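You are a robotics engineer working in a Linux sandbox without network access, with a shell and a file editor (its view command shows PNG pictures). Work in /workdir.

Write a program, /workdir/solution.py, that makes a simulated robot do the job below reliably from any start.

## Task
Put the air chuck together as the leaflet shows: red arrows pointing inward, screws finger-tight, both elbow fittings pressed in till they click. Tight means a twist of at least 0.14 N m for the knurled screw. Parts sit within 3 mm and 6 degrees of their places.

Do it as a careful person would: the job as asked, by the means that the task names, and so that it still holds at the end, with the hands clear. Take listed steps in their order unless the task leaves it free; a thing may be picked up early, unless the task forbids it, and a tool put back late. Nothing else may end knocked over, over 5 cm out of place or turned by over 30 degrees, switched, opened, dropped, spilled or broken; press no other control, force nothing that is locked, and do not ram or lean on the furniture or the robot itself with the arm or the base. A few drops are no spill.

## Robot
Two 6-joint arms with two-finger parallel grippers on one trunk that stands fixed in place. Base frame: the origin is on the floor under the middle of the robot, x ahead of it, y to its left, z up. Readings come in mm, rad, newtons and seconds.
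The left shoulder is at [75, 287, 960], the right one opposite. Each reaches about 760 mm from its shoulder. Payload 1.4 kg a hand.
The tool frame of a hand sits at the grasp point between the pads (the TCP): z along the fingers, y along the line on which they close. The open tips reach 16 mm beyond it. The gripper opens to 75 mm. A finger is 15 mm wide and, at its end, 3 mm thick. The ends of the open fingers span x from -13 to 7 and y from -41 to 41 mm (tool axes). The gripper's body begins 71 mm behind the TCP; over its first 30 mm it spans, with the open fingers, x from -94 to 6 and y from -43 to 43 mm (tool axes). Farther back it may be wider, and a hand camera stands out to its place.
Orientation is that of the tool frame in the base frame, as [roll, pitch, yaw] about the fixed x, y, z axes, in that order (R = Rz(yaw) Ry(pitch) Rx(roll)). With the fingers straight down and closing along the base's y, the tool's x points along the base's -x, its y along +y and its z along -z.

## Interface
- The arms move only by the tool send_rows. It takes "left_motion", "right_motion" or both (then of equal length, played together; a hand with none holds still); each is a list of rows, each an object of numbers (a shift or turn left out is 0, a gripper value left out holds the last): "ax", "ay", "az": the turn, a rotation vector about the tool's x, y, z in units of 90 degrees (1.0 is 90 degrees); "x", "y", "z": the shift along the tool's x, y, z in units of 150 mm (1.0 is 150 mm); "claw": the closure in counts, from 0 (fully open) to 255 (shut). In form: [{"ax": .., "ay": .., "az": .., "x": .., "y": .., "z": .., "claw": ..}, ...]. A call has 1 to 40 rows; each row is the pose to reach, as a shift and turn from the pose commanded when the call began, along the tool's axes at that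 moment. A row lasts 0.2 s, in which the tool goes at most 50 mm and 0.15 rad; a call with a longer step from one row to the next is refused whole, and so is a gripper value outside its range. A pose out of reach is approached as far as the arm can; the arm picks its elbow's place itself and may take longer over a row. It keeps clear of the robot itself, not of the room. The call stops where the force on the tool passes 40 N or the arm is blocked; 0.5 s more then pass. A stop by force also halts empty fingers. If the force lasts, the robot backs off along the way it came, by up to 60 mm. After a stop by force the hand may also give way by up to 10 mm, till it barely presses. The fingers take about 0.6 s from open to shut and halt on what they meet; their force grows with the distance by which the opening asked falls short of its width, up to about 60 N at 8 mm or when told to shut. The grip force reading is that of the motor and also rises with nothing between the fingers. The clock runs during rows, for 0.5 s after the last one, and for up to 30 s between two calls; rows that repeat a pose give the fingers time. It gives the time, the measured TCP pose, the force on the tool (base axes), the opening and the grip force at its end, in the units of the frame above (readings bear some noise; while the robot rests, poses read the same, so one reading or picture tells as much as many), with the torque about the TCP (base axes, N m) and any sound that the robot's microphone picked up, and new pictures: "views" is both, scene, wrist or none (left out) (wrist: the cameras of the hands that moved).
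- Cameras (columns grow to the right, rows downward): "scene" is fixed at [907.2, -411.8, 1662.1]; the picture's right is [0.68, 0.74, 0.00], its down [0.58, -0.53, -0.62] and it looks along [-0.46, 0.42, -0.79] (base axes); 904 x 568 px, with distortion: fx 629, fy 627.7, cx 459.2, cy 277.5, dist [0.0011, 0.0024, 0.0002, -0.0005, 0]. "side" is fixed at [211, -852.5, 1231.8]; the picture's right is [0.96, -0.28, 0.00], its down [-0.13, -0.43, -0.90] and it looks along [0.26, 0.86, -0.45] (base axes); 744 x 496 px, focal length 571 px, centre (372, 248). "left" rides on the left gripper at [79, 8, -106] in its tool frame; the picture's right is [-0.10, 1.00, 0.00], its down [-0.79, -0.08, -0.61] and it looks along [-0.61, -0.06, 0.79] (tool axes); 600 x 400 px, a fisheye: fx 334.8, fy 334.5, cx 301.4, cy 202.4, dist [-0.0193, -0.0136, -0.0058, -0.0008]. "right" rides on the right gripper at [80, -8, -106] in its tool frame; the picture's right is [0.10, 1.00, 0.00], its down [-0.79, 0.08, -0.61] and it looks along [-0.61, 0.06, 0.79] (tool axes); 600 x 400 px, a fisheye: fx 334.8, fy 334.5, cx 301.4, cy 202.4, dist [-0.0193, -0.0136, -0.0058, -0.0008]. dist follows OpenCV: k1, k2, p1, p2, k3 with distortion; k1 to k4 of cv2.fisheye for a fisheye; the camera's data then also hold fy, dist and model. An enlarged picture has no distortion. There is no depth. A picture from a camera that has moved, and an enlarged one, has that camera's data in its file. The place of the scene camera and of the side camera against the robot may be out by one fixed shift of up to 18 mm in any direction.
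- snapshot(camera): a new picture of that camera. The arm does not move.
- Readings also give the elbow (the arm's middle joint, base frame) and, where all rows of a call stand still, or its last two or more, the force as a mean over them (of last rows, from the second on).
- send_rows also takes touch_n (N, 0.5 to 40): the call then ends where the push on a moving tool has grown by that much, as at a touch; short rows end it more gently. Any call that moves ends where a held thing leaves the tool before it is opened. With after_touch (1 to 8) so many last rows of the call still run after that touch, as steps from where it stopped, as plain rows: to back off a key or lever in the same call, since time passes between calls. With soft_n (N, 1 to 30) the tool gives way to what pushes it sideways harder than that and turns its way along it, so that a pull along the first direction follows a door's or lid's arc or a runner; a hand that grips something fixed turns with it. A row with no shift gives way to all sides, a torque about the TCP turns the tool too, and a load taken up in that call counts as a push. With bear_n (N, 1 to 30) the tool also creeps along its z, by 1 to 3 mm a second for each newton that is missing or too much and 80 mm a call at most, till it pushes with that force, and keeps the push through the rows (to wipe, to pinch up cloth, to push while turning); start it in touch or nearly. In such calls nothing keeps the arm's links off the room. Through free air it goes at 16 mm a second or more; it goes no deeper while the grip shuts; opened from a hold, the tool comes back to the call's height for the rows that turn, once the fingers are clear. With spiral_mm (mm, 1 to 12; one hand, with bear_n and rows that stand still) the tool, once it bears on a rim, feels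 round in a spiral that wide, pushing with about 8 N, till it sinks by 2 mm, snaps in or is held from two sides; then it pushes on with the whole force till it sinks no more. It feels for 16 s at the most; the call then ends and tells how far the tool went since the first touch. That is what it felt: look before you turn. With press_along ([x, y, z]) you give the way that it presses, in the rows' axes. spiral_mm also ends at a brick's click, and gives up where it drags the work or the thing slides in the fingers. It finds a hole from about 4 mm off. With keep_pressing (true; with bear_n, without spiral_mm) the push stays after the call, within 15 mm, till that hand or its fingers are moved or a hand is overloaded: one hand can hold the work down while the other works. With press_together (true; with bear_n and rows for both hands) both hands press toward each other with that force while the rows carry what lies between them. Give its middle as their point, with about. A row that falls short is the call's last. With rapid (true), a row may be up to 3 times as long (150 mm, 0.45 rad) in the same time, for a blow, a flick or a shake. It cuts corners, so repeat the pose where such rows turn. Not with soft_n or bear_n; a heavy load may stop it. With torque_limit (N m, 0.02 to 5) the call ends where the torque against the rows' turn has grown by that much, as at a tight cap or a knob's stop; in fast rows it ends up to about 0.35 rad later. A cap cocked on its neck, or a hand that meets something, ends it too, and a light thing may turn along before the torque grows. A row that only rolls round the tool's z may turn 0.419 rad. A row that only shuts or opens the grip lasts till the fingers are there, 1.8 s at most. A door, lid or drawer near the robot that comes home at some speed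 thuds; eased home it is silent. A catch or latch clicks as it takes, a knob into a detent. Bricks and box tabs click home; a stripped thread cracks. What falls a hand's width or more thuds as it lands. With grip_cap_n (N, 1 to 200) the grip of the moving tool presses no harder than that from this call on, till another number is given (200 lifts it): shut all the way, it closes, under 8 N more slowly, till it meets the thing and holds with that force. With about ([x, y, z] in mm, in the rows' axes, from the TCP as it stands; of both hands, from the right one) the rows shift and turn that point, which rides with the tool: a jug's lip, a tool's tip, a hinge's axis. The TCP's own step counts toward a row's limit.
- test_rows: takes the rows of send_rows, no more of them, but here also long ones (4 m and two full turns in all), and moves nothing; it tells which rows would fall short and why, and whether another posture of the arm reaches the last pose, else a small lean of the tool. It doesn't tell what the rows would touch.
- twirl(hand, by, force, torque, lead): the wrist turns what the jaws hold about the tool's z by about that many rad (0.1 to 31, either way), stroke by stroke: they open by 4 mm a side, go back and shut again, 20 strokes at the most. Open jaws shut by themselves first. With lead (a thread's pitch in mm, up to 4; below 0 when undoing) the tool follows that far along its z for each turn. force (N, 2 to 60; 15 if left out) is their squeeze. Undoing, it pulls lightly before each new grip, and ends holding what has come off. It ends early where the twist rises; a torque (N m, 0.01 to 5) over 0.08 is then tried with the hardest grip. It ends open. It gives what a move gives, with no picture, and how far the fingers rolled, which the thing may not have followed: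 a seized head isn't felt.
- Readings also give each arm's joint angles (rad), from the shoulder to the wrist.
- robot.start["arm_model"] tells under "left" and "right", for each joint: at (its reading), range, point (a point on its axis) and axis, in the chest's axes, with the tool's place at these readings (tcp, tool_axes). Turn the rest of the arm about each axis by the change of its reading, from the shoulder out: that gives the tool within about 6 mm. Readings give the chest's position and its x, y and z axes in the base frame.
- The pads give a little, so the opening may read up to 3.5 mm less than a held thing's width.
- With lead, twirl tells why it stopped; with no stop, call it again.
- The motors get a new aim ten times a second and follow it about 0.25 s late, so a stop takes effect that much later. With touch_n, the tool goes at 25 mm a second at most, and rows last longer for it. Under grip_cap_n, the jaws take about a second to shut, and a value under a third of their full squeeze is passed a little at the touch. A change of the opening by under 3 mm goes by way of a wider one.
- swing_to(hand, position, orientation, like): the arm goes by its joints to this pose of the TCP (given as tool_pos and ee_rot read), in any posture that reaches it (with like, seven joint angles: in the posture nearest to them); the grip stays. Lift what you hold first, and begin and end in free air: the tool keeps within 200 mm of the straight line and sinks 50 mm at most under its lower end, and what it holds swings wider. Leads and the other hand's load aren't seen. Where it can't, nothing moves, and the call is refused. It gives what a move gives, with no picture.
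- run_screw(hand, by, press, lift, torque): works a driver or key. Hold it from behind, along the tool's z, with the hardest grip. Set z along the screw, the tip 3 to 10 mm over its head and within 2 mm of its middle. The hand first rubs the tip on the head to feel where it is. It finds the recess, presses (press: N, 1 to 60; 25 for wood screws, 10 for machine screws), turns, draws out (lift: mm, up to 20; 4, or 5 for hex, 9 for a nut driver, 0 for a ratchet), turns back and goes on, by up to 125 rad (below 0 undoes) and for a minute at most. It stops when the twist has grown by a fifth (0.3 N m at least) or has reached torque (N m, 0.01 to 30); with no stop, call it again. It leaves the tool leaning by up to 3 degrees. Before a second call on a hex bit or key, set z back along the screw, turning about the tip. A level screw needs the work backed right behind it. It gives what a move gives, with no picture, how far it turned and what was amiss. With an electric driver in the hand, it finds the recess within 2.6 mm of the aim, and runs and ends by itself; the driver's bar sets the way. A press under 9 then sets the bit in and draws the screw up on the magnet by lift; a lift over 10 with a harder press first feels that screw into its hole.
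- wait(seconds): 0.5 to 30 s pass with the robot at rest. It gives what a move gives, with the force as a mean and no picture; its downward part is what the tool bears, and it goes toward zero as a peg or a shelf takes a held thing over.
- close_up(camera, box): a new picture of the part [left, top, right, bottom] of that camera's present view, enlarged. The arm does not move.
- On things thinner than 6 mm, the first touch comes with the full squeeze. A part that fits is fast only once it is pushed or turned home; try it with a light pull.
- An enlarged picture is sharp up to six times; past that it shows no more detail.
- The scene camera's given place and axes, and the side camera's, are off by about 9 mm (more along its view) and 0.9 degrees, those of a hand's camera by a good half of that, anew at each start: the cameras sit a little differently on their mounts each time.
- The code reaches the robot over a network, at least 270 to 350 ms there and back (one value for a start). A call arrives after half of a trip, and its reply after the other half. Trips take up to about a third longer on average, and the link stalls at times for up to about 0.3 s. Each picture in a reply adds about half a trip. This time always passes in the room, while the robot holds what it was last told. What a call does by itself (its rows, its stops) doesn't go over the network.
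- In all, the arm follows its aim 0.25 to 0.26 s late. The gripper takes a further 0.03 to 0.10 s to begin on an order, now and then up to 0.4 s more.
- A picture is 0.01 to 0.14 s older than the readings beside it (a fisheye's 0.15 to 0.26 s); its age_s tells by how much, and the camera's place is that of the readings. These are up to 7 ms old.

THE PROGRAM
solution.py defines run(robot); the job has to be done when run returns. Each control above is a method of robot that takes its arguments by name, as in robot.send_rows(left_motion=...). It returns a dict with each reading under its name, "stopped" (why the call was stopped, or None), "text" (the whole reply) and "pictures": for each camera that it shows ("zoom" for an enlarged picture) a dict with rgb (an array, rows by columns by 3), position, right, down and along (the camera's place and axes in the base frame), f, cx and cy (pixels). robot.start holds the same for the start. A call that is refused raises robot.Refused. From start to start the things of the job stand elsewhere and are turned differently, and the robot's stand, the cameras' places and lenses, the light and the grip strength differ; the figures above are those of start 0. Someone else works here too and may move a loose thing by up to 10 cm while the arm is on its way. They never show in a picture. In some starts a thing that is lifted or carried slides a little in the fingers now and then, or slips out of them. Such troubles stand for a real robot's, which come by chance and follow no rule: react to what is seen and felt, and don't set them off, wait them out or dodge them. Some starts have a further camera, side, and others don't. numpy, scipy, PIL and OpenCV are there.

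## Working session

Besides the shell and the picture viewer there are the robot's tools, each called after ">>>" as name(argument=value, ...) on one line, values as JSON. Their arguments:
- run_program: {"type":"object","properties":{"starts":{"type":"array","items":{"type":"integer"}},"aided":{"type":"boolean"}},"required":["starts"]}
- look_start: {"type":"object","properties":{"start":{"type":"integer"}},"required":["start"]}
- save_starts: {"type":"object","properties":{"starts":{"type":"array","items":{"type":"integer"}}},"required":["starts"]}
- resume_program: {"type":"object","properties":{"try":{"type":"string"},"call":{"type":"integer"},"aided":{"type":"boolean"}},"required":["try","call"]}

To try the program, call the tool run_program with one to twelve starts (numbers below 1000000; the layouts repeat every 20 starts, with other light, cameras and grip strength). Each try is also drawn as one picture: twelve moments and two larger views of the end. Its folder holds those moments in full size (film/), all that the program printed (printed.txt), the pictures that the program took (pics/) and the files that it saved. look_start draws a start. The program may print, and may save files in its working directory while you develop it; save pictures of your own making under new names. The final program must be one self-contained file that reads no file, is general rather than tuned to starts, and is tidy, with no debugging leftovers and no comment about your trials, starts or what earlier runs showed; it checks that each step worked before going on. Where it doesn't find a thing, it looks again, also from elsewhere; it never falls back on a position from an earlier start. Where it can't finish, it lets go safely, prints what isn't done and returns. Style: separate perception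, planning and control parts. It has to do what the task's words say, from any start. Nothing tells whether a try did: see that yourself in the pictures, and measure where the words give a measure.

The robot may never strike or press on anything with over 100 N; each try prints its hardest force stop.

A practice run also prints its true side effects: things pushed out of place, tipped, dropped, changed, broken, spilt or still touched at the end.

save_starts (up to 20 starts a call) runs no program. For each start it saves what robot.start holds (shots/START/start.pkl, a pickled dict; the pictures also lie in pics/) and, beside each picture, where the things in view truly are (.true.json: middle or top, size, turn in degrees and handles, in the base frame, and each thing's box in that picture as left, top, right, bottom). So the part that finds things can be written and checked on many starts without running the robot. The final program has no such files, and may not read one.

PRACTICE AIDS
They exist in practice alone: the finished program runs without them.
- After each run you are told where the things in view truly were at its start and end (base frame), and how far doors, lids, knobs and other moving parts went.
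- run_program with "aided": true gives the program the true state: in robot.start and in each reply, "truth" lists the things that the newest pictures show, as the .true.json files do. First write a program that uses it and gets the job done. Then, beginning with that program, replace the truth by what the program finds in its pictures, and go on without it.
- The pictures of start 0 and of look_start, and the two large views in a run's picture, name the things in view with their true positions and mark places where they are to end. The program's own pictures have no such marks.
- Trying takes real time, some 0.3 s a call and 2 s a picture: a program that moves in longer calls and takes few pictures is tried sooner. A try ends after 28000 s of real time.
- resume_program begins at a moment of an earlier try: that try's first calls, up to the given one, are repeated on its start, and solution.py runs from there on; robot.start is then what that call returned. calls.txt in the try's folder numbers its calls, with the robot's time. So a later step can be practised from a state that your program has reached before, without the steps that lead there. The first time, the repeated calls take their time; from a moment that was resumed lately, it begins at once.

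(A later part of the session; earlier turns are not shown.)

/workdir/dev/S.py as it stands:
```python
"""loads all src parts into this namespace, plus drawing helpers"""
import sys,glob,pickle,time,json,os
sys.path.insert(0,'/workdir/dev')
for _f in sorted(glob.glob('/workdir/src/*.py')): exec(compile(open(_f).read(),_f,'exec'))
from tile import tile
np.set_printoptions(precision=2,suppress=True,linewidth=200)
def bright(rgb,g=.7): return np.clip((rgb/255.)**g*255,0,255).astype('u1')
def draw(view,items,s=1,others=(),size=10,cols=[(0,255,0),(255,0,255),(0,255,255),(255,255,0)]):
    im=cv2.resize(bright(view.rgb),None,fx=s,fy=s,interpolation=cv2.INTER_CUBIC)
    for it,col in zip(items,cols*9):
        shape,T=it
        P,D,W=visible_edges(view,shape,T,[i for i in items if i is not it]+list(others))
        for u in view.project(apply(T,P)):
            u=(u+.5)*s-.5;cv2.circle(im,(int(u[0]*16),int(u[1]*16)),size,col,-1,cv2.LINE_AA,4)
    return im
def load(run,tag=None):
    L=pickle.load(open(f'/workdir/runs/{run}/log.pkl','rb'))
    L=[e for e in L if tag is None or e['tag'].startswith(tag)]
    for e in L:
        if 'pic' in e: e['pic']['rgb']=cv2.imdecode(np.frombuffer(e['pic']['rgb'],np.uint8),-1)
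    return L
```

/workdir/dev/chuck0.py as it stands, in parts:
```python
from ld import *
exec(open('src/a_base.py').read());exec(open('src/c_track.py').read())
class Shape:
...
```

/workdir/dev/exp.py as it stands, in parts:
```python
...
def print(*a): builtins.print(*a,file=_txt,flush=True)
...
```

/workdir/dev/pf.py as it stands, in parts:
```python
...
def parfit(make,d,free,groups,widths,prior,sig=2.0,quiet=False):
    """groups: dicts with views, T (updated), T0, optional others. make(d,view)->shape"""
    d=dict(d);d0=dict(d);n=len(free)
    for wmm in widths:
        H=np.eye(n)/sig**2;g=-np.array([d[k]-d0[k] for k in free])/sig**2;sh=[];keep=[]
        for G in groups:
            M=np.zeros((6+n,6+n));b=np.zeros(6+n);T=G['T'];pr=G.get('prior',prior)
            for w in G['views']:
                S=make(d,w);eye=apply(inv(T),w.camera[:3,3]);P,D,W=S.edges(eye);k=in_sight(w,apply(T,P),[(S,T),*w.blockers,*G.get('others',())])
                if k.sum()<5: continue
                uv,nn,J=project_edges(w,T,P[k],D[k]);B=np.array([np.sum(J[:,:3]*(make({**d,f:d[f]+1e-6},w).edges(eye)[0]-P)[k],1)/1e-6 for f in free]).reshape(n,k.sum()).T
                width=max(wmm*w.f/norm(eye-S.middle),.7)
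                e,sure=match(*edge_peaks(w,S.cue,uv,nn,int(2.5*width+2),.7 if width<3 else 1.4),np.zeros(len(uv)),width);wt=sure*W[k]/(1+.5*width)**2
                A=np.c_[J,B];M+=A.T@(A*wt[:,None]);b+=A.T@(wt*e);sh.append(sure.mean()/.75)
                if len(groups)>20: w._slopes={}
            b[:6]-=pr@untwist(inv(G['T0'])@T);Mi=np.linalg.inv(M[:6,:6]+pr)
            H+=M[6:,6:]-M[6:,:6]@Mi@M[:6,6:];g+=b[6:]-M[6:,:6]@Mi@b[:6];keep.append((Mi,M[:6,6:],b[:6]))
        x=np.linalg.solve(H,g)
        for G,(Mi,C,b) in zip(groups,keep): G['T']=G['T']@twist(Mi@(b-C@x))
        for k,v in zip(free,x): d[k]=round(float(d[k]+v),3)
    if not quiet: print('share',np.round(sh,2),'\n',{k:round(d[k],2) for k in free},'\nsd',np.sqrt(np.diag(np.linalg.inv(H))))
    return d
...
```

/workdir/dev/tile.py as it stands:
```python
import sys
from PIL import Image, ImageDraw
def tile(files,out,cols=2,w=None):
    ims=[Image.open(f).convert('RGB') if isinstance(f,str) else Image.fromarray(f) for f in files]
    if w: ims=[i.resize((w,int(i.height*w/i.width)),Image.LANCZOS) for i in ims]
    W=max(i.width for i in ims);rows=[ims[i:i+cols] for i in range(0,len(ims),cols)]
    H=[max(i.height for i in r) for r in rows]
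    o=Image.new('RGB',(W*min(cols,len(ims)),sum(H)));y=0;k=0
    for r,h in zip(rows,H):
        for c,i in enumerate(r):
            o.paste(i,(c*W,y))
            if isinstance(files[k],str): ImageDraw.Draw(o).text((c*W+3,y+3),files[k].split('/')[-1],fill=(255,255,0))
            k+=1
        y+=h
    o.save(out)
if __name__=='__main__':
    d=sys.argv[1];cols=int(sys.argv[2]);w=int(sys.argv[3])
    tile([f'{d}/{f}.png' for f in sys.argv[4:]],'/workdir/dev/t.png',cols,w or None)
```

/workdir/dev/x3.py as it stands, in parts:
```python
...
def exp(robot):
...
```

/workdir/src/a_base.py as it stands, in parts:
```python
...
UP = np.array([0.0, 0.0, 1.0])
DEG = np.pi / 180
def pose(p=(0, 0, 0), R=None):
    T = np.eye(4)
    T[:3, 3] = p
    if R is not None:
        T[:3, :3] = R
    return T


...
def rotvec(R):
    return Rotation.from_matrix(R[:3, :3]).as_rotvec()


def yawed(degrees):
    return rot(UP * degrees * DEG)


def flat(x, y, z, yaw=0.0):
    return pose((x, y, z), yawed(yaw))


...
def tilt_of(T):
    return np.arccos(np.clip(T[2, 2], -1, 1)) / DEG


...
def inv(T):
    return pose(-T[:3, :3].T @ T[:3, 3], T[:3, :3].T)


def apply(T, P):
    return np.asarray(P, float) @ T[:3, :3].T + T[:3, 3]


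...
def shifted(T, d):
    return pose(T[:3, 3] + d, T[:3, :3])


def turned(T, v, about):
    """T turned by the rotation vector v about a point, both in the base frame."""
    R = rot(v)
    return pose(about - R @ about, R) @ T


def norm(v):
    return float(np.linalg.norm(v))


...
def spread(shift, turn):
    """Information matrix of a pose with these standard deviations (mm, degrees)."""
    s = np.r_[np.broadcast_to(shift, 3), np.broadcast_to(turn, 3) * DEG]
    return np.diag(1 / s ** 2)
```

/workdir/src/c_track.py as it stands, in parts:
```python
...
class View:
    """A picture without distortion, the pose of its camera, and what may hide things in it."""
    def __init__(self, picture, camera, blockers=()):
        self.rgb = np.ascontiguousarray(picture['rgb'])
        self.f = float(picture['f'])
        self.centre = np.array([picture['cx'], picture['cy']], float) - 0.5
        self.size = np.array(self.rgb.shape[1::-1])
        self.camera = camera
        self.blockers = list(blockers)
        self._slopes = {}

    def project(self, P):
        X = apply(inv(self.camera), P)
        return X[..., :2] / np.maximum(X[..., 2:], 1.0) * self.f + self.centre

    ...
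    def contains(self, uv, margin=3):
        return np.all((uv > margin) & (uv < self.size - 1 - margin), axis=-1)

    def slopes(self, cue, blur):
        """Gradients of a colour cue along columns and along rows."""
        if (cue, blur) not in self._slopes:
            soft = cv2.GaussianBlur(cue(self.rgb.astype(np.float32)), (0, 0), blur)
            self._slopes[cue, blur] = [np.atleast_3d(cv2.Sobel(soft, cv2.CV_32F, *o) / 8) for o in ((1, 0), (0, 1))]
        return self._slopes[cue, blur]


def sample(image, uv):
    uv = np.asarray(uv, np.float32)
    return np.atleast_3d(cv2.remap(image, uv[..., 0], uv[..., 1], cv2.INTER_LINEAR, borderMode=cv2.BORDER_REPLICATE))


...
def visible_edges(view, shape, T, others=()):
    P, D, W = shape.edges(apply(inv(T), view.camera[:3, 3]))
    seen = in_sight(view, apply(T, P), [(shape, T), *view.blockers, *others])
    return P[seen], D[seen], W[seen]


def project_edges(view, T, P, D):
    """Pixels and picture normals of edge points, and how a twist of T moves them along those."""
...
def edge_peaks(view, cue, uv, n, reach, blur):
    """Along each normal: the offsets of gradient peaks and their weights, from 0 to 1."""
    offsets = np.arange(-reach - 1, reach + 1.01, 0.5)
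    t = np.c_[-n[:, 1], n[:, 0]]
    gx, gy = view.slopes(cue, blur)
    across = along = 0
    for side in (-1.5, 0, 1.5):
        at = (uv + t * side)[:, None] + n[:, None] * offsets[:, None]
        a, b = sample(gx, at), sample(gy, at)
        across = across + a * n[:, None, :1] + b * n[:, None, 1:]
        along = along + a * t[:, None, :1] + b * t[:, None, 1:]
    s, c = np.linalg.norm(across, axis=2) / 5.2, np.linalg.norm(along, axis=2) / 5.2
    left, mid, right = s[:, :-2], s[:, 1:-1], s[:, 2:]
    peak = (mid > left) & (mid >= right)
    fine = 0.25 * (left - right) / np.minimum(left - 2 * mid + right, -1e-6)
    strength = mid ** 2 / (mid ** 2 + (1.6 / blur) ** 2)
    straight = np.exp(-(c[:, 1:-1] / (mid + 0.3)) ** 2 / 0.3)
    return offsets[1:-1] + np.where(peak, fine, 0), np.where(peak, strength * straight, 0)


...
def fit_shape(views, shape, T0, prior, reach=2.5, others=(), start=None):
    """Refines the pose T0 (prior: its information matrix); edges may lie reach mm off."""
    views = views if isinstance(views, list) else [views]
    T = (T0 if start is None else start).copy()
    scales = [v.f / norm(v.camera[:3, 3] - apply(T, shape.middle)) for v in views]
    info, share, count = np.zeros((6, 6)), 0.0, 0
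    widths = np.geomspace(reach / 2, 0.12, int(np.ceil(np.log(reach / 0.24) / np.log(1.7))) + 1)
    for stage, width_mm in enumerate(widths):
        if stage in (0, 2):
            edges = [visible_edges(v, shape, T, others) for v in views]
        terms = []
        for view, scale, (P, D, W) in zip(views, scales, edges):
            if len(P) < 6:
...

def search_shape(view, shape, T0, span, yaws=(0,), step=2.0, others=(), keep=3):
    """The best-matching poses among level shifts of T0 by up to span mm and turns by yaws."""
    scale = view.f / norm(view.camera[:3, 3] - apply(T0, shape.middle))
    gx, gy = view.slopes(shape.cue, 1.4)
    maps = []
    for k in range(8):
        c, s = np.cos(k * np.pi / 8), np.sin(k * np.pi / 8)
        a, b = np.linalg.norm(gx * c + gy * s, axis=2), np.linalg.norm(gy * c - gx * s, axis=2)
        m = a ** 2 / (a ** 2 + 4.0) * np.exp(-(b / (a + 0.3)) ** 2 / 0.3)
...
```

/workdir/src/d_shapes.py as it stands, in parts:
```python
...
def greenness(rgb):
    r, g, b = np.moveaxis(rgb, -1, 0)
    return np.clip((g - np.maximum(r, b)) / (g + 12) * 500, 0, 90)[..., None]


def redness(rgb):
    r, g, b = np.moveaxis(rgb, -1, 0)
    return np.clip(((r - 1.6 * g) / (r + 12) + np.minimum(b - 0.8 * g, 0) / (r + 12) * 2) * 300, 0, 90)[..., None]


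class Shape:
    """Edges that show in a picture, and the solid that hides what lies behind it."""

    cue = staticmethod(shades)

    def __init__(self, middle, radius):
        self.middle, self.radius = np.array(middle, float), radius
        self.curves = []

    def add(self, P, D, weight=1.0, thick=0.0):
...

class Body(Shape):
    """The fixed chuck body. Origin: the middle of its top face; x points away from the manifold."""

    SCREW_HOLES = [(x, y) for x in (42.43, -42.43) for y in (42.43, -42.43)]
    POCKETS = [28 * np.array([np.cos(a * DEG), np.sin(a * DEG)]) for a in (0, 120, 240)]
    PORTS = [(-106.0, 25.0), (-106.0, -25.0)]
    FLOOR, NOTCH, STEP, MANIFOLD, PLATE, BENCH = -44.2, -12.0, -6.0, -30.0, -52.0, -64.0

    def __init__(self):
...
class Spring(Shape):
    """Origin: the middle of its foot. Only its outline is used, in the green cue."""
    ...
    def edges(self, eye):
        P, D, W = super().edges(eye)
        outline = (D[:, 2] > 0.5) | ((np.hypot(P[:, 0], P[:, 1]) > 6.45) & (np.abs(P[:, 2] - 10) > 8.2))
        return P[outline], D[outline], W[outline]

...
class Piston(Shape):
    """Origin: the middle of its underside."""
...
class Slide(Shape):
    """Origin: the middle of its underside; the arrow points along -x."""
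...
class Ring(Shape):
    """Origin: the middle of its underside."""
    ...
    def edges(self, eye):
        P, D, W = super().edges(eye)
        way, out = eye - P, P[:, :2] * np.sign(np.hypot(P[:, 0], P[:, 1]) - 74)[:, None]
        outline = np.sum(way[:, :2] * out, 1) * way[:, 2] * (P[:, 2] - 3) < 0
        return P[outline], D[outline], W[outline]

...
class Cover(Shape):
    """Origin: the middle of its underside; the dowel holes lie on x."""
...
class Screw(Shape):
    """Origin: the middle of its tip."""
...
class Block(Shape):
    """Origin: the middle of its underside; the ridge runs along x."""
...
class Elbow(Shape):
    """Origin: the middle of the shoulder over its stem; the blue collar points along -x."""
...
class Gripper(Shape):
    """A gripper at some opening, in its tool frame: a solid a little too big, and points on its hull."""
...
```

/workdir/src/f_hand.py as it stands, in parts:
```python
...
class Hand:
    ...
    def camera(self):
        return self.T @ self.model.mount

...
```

View /workdir/dev/t.png

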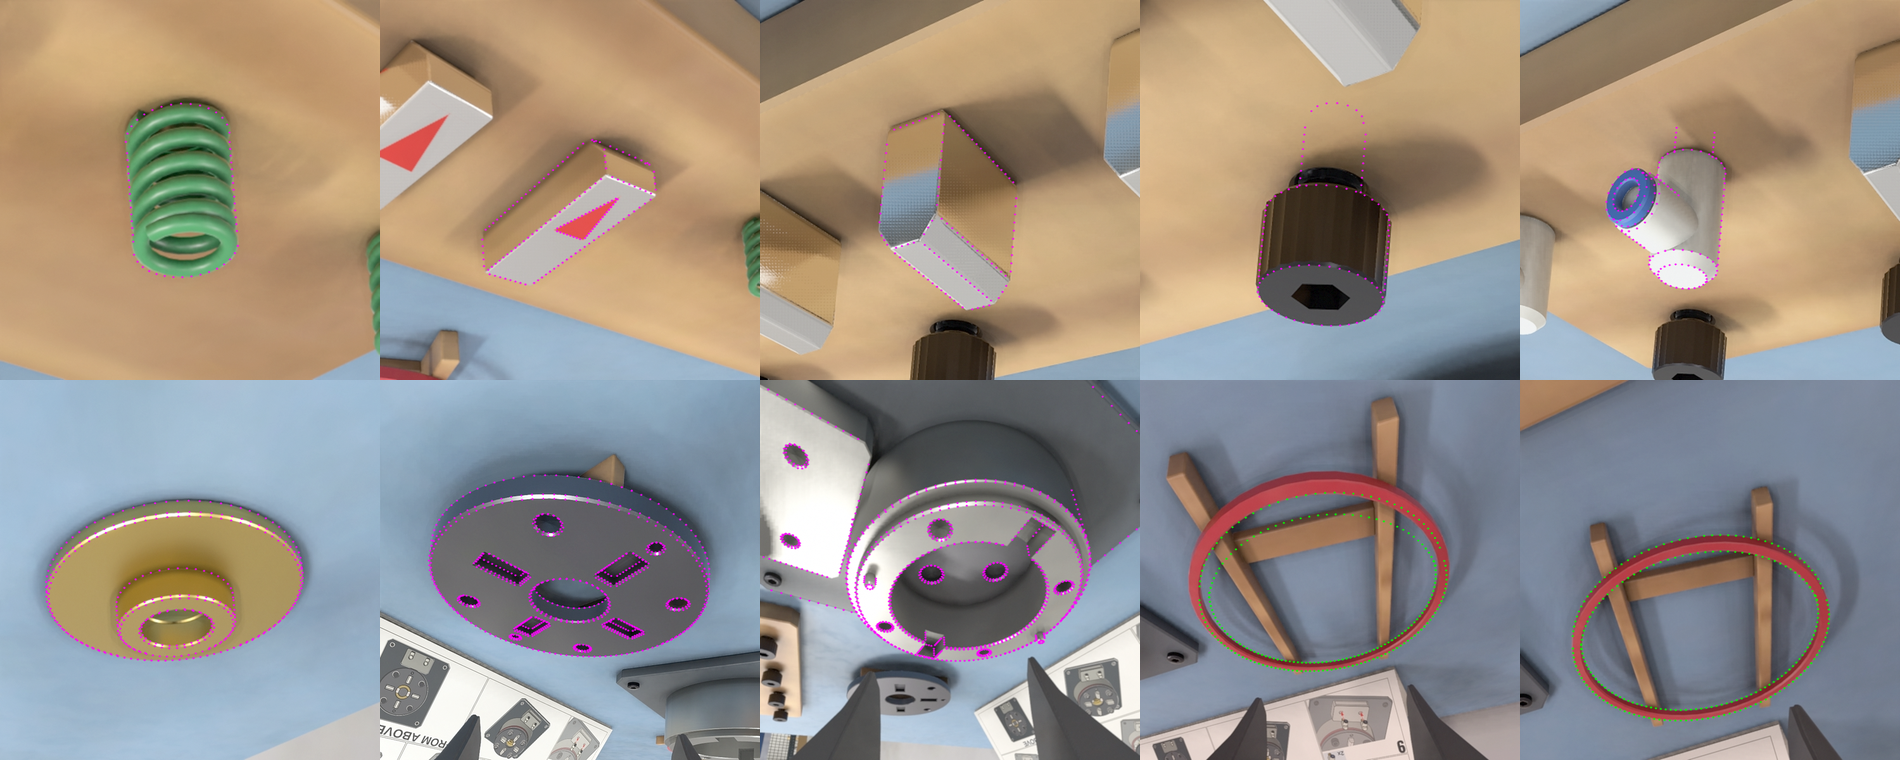

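```bash
cd /workdir; python - <<'E'
s=open('src/c_track.py').read()
a=s.index('def search_shape(')
s=s[:a]+'''def score_places(view, shape, T, shifts, step, others=()):
    """How well the picture's edges agree with the shape at each shift of the pose T."""
    P, D, _ = visible_edges(view, shape, T, others)
    if len(P) < 6:
        return np.zeros(len(shifts))
    P, D = (a[np.linspace(0, len(a) - 1, min(len(a), 160)).astype(int)] for a in (P, D))
    n = project_edges(view, T, P, D)[1]
    bins = np.round(np.arctan2(n[:, 1], n[:, 0]) / np.pi * 8).astype(int) % 8
    uv = np.clip(np.round(view.project(apply(T, P) + shifts[:, None])), 0, view.size - 1).astype(int)
    maps = view.edge_maps(shape.cue, int(step * view.scale(apply(T, shape.middle)) * 0.3))
    return maps[bins, uv[..., 1], uv[..., 0]].mean(1)


def level_grid(xs, ys):
    return np.stack([*np.meshgrid(xs, ys), np.zeros((len(ys), len(xs)))], -1).reshape(-1, 3)


def distinct(scored, gap, keep, turn=7):
    """The best poses among (score, pose) pairs that differ by more than gap mm or turn degrees."""
    best = []
    for _, T in sorted(scored, key=lambda pair: -pair[0]):
        if all(norm(T[:3, 3] - B[:3, 3]) > gap or norm(rotvec(T @ inv(B))) > turn * DEG for B in best):
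            best.append(T)
            if len(best) == keep:
                break
    return best


def search_shape(view, shape, T0, span, yaws=(0,), step=2.0, others=(), keep=3):
    """The best-matching poses among level shifts of T0 by up to span mm and turns by yaws."""
    side = np.arange(-span, span + step / 2, step)
    shifts, scored = level_grid(side, side), []
    for yaw in yaws:
        T = turned(T0, UP * yaw * DEG, apply(T0, shape.middle))
        score = score_places(view, shape, T, shifts, step, others)
        scored += [(score[i], shifted(T, shifts[i])) for i in np.argsort(-score)[:12]]
    return distinct(scored, 1.5 * step, keep)
'''
s=s.replace("        self._slopes = {}\n","        self.kept = {}\n")
a=s.index('    def slopes(');b=s.index('def sample(')
s=s[:a]+'''    def scale(self, point):
        """Pixels per mm at a point."""
        return self.f / norm(self.camera[:3, 3] - point)

    def slopes(self, cue, blur):
        """Gradients of a colour cue along columns and along rows."""
        if (cue, blur) not in self.kept:
            soft = cv2.GaussianBlur(cue(self.rgb.astype(np.float32)), (0, 0), blur)
            self.kept[cue, blur] = [np.atleast_3d(cv2.Sobel(soft, cv2.CV_32F, *o) / 8) for o in ((1, 0), (0, 1))]
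        return self.kept[cue, blur]

    def edge_maps(self, cue, slack):
        """For eight directions: how much of an edge there is within slack pixels."""
        if (cue, slack, 'maps') not in self.kept:
            gx, gy = self.slopes(cue, 1.4 if slack > 1 else 0.7)
            maps = []
            for k in range(8):
                c, s = np.float32(np.cos(k * np.pi / 8)), np.float32(np.sin(k * np.pi / 8))
                a, b = np.sum((gx * c + gy * s) ** 2, axis=2), np.sum((gy * c - gx * s) ** 2, axis=2)
                m = a / (a + (4 if slack > 1 else 12)) * np.exp(-b / (0.3 * a + 0.05))
                m = cv2.GaussianBlur(cv2.dilate(m, np.ones((2 * slack + 1,) * 2)), (0, 0), 0.8 * slack + 0.6)
                maps.append(np.pad((m - 0.7 * cv2.blur(m, (8 * slack + 19,) * 2))[1:-1, 1:-1], 1))
            self.kept[cue, slack, 'maps'] = np.array(maps)
        return self.kept[cue, slack, 'maps']


'''+s[b:]
s=s.replace("    s, c = np.linalg.norm(across, axis=2) / 5.2","    if across.shape[2] == 1:\n        across = np.maximum(across, 0)\n    s, c = np.linalg.norm(across, axis=2) / 5.2")
s=s.replace("scales = [v.f / norm(v.camera[:3, 3] - apply(T, shape.middle)) for v in views]","scales = [v.scale(apply(T, shape.middle)) for v in views]")
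open('src/c_track.py','w').write(s)
s=open('src/d_shapes.py').read()
s=s.replace('''class Body(Shape):''','''def facing(P, D, inward, eye):
    """Edge directions turned so that the solid lies on the side to which their picture normal points."""
    return D * np.sign(np.sum(np.cross(D, eye - P) * inward, 1))[:, None]


class Body(Shape):''')
s=s.replace('''(np.abs(P[:, 2] - 10) > 8.2))
        return P[outline], D[outline], W[outline]''','''(np.abs(P[:, 2] - 10) > 8.2))
        return P[outline], facing(P, D, self.middle - P, eye)[outline], W[outline]''')
s=s.replace('''(P[:, 2] - 3) < 0
        return P[outline], D[outline], W[outline]''','''(P[:, 2] - 3) < 0
        return P[outline], facing(P, D, np.c_[-out / 74, 1 - P[:, 2] / 3], eye)[outline], W[outline]''')
s=s.replace('''class Shape:
''','''def is_green(rgb):
    return greenness(rgb)[..., 0] > 30


def is_red(rgb):
    return redness(rgb)[..., 0] > 20


def is_yellow(rgb):
    return (rgb[..., 1] > 1.35 * rgb[..., 2] + 4) & (rgb[..., 0] > 0.9 * rgb[..., 1])


def is_dark(rgb):
    return rgb.max(-1) < 0.75 * np.median(rgb.max(-1))


def is_grey(rgb):
    return rgb.min(-1) > 0.75 * rgb.max(-1) - 3


def is_white(rgb):
    return is_grey(rgb) & (rgb.min(-1) > 0.95 * np.median(rgb.max(-1)))


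class Shape:
''')
open('src/d_shapes.py','w').write(s)
E
cat > src/e_kinds.py <<'E'


# ======================================================================================
# The kinds of part: how each is recognised, held and seated
# ======================================================================================

TRAY, RAILS = Body.BENCH + 18, Body.BENCH + 14


class Hold:
    """Where the fingertips go on an upright part, their heading, and its width between them."""

    def __init__(self, point, heading, width, spare):
        self.point, self.heading, self.width, self.opening = np.array(point, float), heading, width, width + 2 * spare


class Kind:
    """colour shows at the marks; period is the turn (degrees) after which it looks the same, 0 if it is round."""

    def __init__(self, name, shape, colour, marks, period, level, holds, force, mouth=0.0, let_go=0.0, play=0.4):
        self.name, self.shape, self.colour, self.marks = name, shape, colour, np.array(marks, float)
        self.period, self.level, self.holds, self.force = period, level, holds, force
        self.mouth, self.let_go, self.play = mouth, let_go, play

    @property
    def big(self):
        return self.shape.radius > 40

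    def likenesses(self, step=10):
        """Turns about its axis that leave the part as it is."""
        return [flat(0, 0, 0, yaw) for yaw in np.arange(0, 360, self.period or step)]


SPRING = Kind('spring', Spring(), is_green, [(0, 0, 10)], 0, TRAY, [Hold((0, 0, 13.5), 0, 16, 5)], 25, 4.8, 2.5, 0.5)
PISTON = Kind('piston', Piston(), is_yellow, [(30, 0, 6), (-30, 0, 6)], 0, Body.BENCH,
              [Hold((0, 0, 11), 0, 46, 7)], 60, 29, 0.5, 0.6)
SLIDE = Kind('slide', Slide(), is_red, [(-9, 0, 12.5)], 360, TRAY,
             [Hold((0, 0, 8), h, w, 5) for h, w in ((0, 16), (180, 16), (90, 52), (-90, 52))], 60, 12, 6, 0.15)
RING = Kind('ring', Ring(), is_red, [(74, 0, 6), (-74, 0, 6), (0, 74, 6), (0, -74, 6)], 0, RAILS,
            [Hold((0, y, 4), 0, 4.8, 6) for y in (74.1, -74.1)], 40, 6, 3.5, 0.8)
COVER = Kind('cover', Cover(), is_dark, [(25, 25, 10), (-25, -25, 10)], 180, RAILS,
             [Hold(yawed(h) @ [0, y, 4.5], h, 53, 6) for h in range(-90, 90, 10) for y in (48.5, -48.5)], 60, 8, 0, 0.4)
SCREW = Kind('screw', Screw(), is_dark, [(0, 0, 28)], 0, TRAY - 12, [Hold((0, 0, 22), 0, 20, 5)], 60, 17, 7, 0.4)
BLOCK = Kind('block', Block(), is_grey, [(0, 0, 22)], 180, TRAY,
             [Hold((0, 0, 11), 0, 12, 5), Hold((0, 0, 11), 90, 24, 4)], 60, 5, 0, 0.4)
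ELBOW = Kind('elbow', Elbow(), is_white, [(0, 0, 22)], 360, TRAY, [Hold((0, 0, 9), 0, 14, 5)], 60, 11, 0, 0.35)
KINDS = [SPRING, SLIDE, RING, PISTON, COVER, SCREW, ELBOW, BLOCK]


class Thing:
    """One part and where it was last seen."""

    def __init__(self, kind, T, share=0.0):
        self.kind, self.T, self.share = kind, T, share

    @property
    def middle(self):
        return apply(self.T, self.kind.shape.middle)

    @property
    def solid(self):
        return self.kind.shape, self.T


# ======================================================================================
# Perception: finding loose parts
# ======================================================================================


def resting_prior(T, shift=6.0, height=2.0):
    """Information on the pose T of a thing that lies on a level surface, in its own axes."""
    axes = np.kron(np.eye(2), T[:3, :3])
    return axes.T @ spread([shift, shift, height], [0.5, 0.5, 8]) @ axes


def scan(view, kind, rest, area, others=(), keep=6):
    """Likely poses of a kind within area (x0, x1, y0, y1); rest is how it would lie at x = y = 0."""
    shape, step, tile = kind.shape, 4.0 if kind.big else 1.5, 120 if kind.big else 48
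    slack = int(view.scale(apply(rest, [(area[0] + area[1]) / 2, (area[2] + area[3]) / 2, 0])) * step)
    gate = cv2.morphologyEx(kind.colour(cv2.blur(view.rgb, (3, 3)).astype(np.float32)).astype(np.uint8),
                            cv2.MORPH_DILATE, np.ones((2 * slack + 3,) * 2))
    side = np.arange(-tile / 2, tile / 2, step)
    shifts, scored = level_grid(side, side), []
    period = kind.period if tilt_of(rest) < 10 else 360
    for centre in level_grid(*(np.arange(a + tile / 2, b + tile / 2, tile) for a, b in (area[:2], area[2:]))):
        for yaw in np.arange(0, period or 1, 12):
            T = flat(*centre, yaw) @ rest
            uv = view.project(apply(T, kind.marks) + shifts[:, None])
            at = np.clip(uv, 0, view.size - 1).astype(int)
            marked = shifts[(view.contains(uv) & (gate[at[..., 1], at[..., 0]] > 0)).mean(1) >= 0.5]
            if len(marked):
                score = score_places(view, shape, T, marked, step, others)
                scored += [(score[i], shifted(T, marked[i])) for i in np.argsort(-score)[:40:4] if score[i] > 0.06]
    return distinct(scored, shape.radius * 0.6, keep, turn=180)


def refine(view, kind, T, others=(), span=3.0, turn=10, height=2.0):
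    """The best fit of a resting thing near the pose T."""
    yaws = np.arange(-turn, turn + 1, 5) if kind.period or tilt_of(T) > 10 else [0]
    starts = search_shape(view, kind.shape, T, span, yaws, 2.0 if kind.big else 1.0, others)
    fits = [fit_shape(view, kind.shape, S, resting_prior(S, height=height), 4 if kind.big else 2, others) for S in starts]
    return max(fits, key=lambda fit: fit.share)


def level_solid(z):
    """A table top at height z, as a solid."""
    return Slab(), pose((0, 0, z))
E
cat >> src/d_shapes.py <<'E'


class Slab(Shape):
    """Everything below z = 0."""

    def __init__(self):
        super().__init__((0, 0, 0), 3000)

    def distance(self, x, y, z):
        return z
E
cat > dev/v8.py <<'E'
from S import *
ims=[]
for run in('011_start3','011_start5','011_start6'):
    L=load(run);B=[e for e in L if e['tag']=='calib'][0]['body']
    for e in [e for e in L if e['tag']=='survey']:
        v=View(e['pic'],e['cam'],[(Gripper(e['w']),e['T'])]);left=e['side']=='left';items=[]
        for k in(KINDS[:4] if left else KINDS[4:]):
            t=time.time();oth=[level_solid(B[2,3]+max(k.level,TRAY if k is SCREW else -99)-1)]
            c=scan(v,k,pose((0,0,B[2,3]+k.level)),(320,760,100,540) if left else (320,760,-540,-100),oth,3 if k.big else 8);t1=time.time()
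            F=[refine(v,k,T,oth) for T in c];print(k.name,'%.1f %.1f'%(t1-t,time.time()-t1),[(round(f.share,2),f.count,*f.T[:2,3].round().astype(int).tolist()) for f in F])
            items+=[(k.shape,f.T) for f in F if f.share>.6]
        ims.append(draw(v,items,1,size=8))
tile(ims,'/workdir/dev/t.png',3)
E
cd dev; sed -i 's/w._slopes={}/w.kept={}/' pf.py; python v8.py
```

```text
spring 0.3 0.6 [(1.05, 60, 404, 307), (1.05, 60, 403, 418), (1.05, 60, 403, 362), (1.05, 60, 404, 362), (1.05, 60, 403, 418), (1.05, 60, 404, 418), (1.05, 60, 403, 307), (1.05, 60, 403, 362)]
slide 7.1 1.1 [(0.78, 156, 427, 195), (0.79, 156, 427, 247), (0.59, 158, 676, 186), (0.58, 153, 674, 162), (0.6, 157, 547, 217), (0.43, 160, 683, 211), (0.44, 167, 672, 226), (0.45, 167, 589, 248)]
ring 0.3 0.2 [(0.75, 138, 633, 186)]
piston 0.6 0.7 [(0.96, 390, 705, 353), (0.24, 396, 421, 191), (0.23, 397, 422, 245)]
cover 7.3 1.1 [(0.85, 839, 636, -276), (0.27, 775, 495, -90), (0.23, 826, 663, -231)]
screw 1.1 0.5 [(0.98, 83, 456, -351), (0.98, 82, 463, -421), (0.98, 83, 441, -211), (0.98, 83, 448, -281), (0.51, 82, 386, -277), (0.39, 85, 624, -284), (0.57, 82, 391, -319), (0.41, 88, 768, -222)]
elbow 15.2 1.2 [(0.71, 148, 402, -384), (0.69, 149, 407, -434), (0.36, 127, 705, -162), (0.49, 135, 801, -212), (0.47, 102, 716, -148), (0.49, 140, 388, -291), (0.33, 130, 750, -150), (0.49, 127, 382, -246)]
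block 23.6 1.0 [(0.92, 137, 392, -290), (0.82, 134, 387, -246), (0.81, 134, 383, -202), (0.71, 135, 397, -334), (0.57, 135, 787, -224), (0.46, 126, 706, -156), (0.61, 120, 717, -153), (0.61, 142, 794, -176)]
spring 0.3 0.5 [(1.02, 60, 370, 378), (1.03, 60, 370, 433), (1.01, 60, 370, 323), (1.03, 60, 370, 434), (1.02, 60, 370, 433), (1.01, 60, 370, 378)]
slide 6.9 0.9 [(0.75, 156, 392, 263), (0.73, 156, 392, 212), (0.59, 156, 507, 249), (0.53, 152, 643, 230), (0.43, 150, 517, 229), (0.31, 158, 614, 177), (0.42, 157, 634, 210), (0.52, 168, 578, 294)]
ring 0.2 0.1 [(0.82, 121, 594, 227)]
piston 0.5 0.6 [(0.73, 399, 536, 427), (0.24, 396, 385, 208), (0.24, 400, 610, 254)]
cover 8.3 1.5 [(0.68, 754, 594, -228), (0.21, 824, 674, -217), (0.18, 848, 426, -179)]
screw 1.1 0.7 [(0.91, 83, 446, -395), (0.88, 82, 438, -186), (0.9, 82, 443, -325), (0.88, 83, 440, -255), (0.3, 82, 412, -105), (0.47, 82, 382, -291), (0.45, 84, 580, -241), (0.31, 82, 377, -248)]
elbow 10.5 1.3 [(0.72, 147, 390, -404), (0.7, 148, 388, -354), (0.41, 149, 671, -181), (0.37, 150, 643, -189), (0.41, 129, 764, -156), (0.4, 129, 780, -152), (0.48, 132, 379, -260), (0.45, 131, 375, -217)]
block 19.1 1.0 [(0.85, 132, 386, -304), (0.71, 134, 382, -217), (0.72, 136, 384, -260), (0.53, 121, 652, -179), (0.73, 138, 780, -139), (0.72, 138, 797, -135), (0.76, 134, 381, -174), (0.69, 138, 760, -144)]
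spring 0.2 0.6 [(1.03, 60, 430, 391), (1.02, 60, 420, 337), (1.02, 60, 410, 283), (1.03, 60, 431, 391), (1.03, 60, 430, 391), (1.02, 60, 421, 337), (1.01, 60, 410, 283), (1.02, 60, 411, 283)]
slide 7.8 0.9 [(0.77, 156, 412, 170), (0.75, 156, 421, 221), (0.46, 158, 653, 170), (0.47, 159, 678, 223), (0.35, 158, 664, 182), (0.5, 158, 670, 245), (0.45, 159, 586, 275), (0.47, 160, 677, 221)]
ring 0.2 0.1 [(0.87, 120, 638, 218)]
piston 0.5 0.6 [(0.46, 400, 672, 414), (0.32, 400, 641, 245), (0.24, 398, 423, 157)]
cover 8.8 1.5 [(0.89, 845, 613, -264), (0.24, 830, 676, -254), (0.21, 848, 548, -267)]
screw 1.2 0.6 [(0.99, 82, 457, -315), (0.99, 83, 445, -175), (0.98, 83, 451, -245), (0.98, 82, 463, -385), (0.54, 85, 777, -258), (0.5, 82, 394, -283), (0.43, 82, 390, -239), (0.46, 84, 774, -217)]
elbow 19.4 1.3 [(0.78, 148, 403, -346), (0.78, 147, 407, -397), (0.42, 130, 777, -248), (0.37, 136, 754, -151), (0.33, 130, 770, -284), (0.39, 135, 704, -164), (0.28, 130, 787, -283), (0.29, 130, 772, -145)]
block 23.5 0.9 [(0.82, 136, 395, -252), (0.81, 134, 391, -208), (0.42, 124, 706, -158), (0.9, 141, 398, -296), (0.59, 157, 798, -210), (0.8, 160, 803, -314), (0.62, 138, 801, -259), (0.79, 152, 795, -314)]
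```

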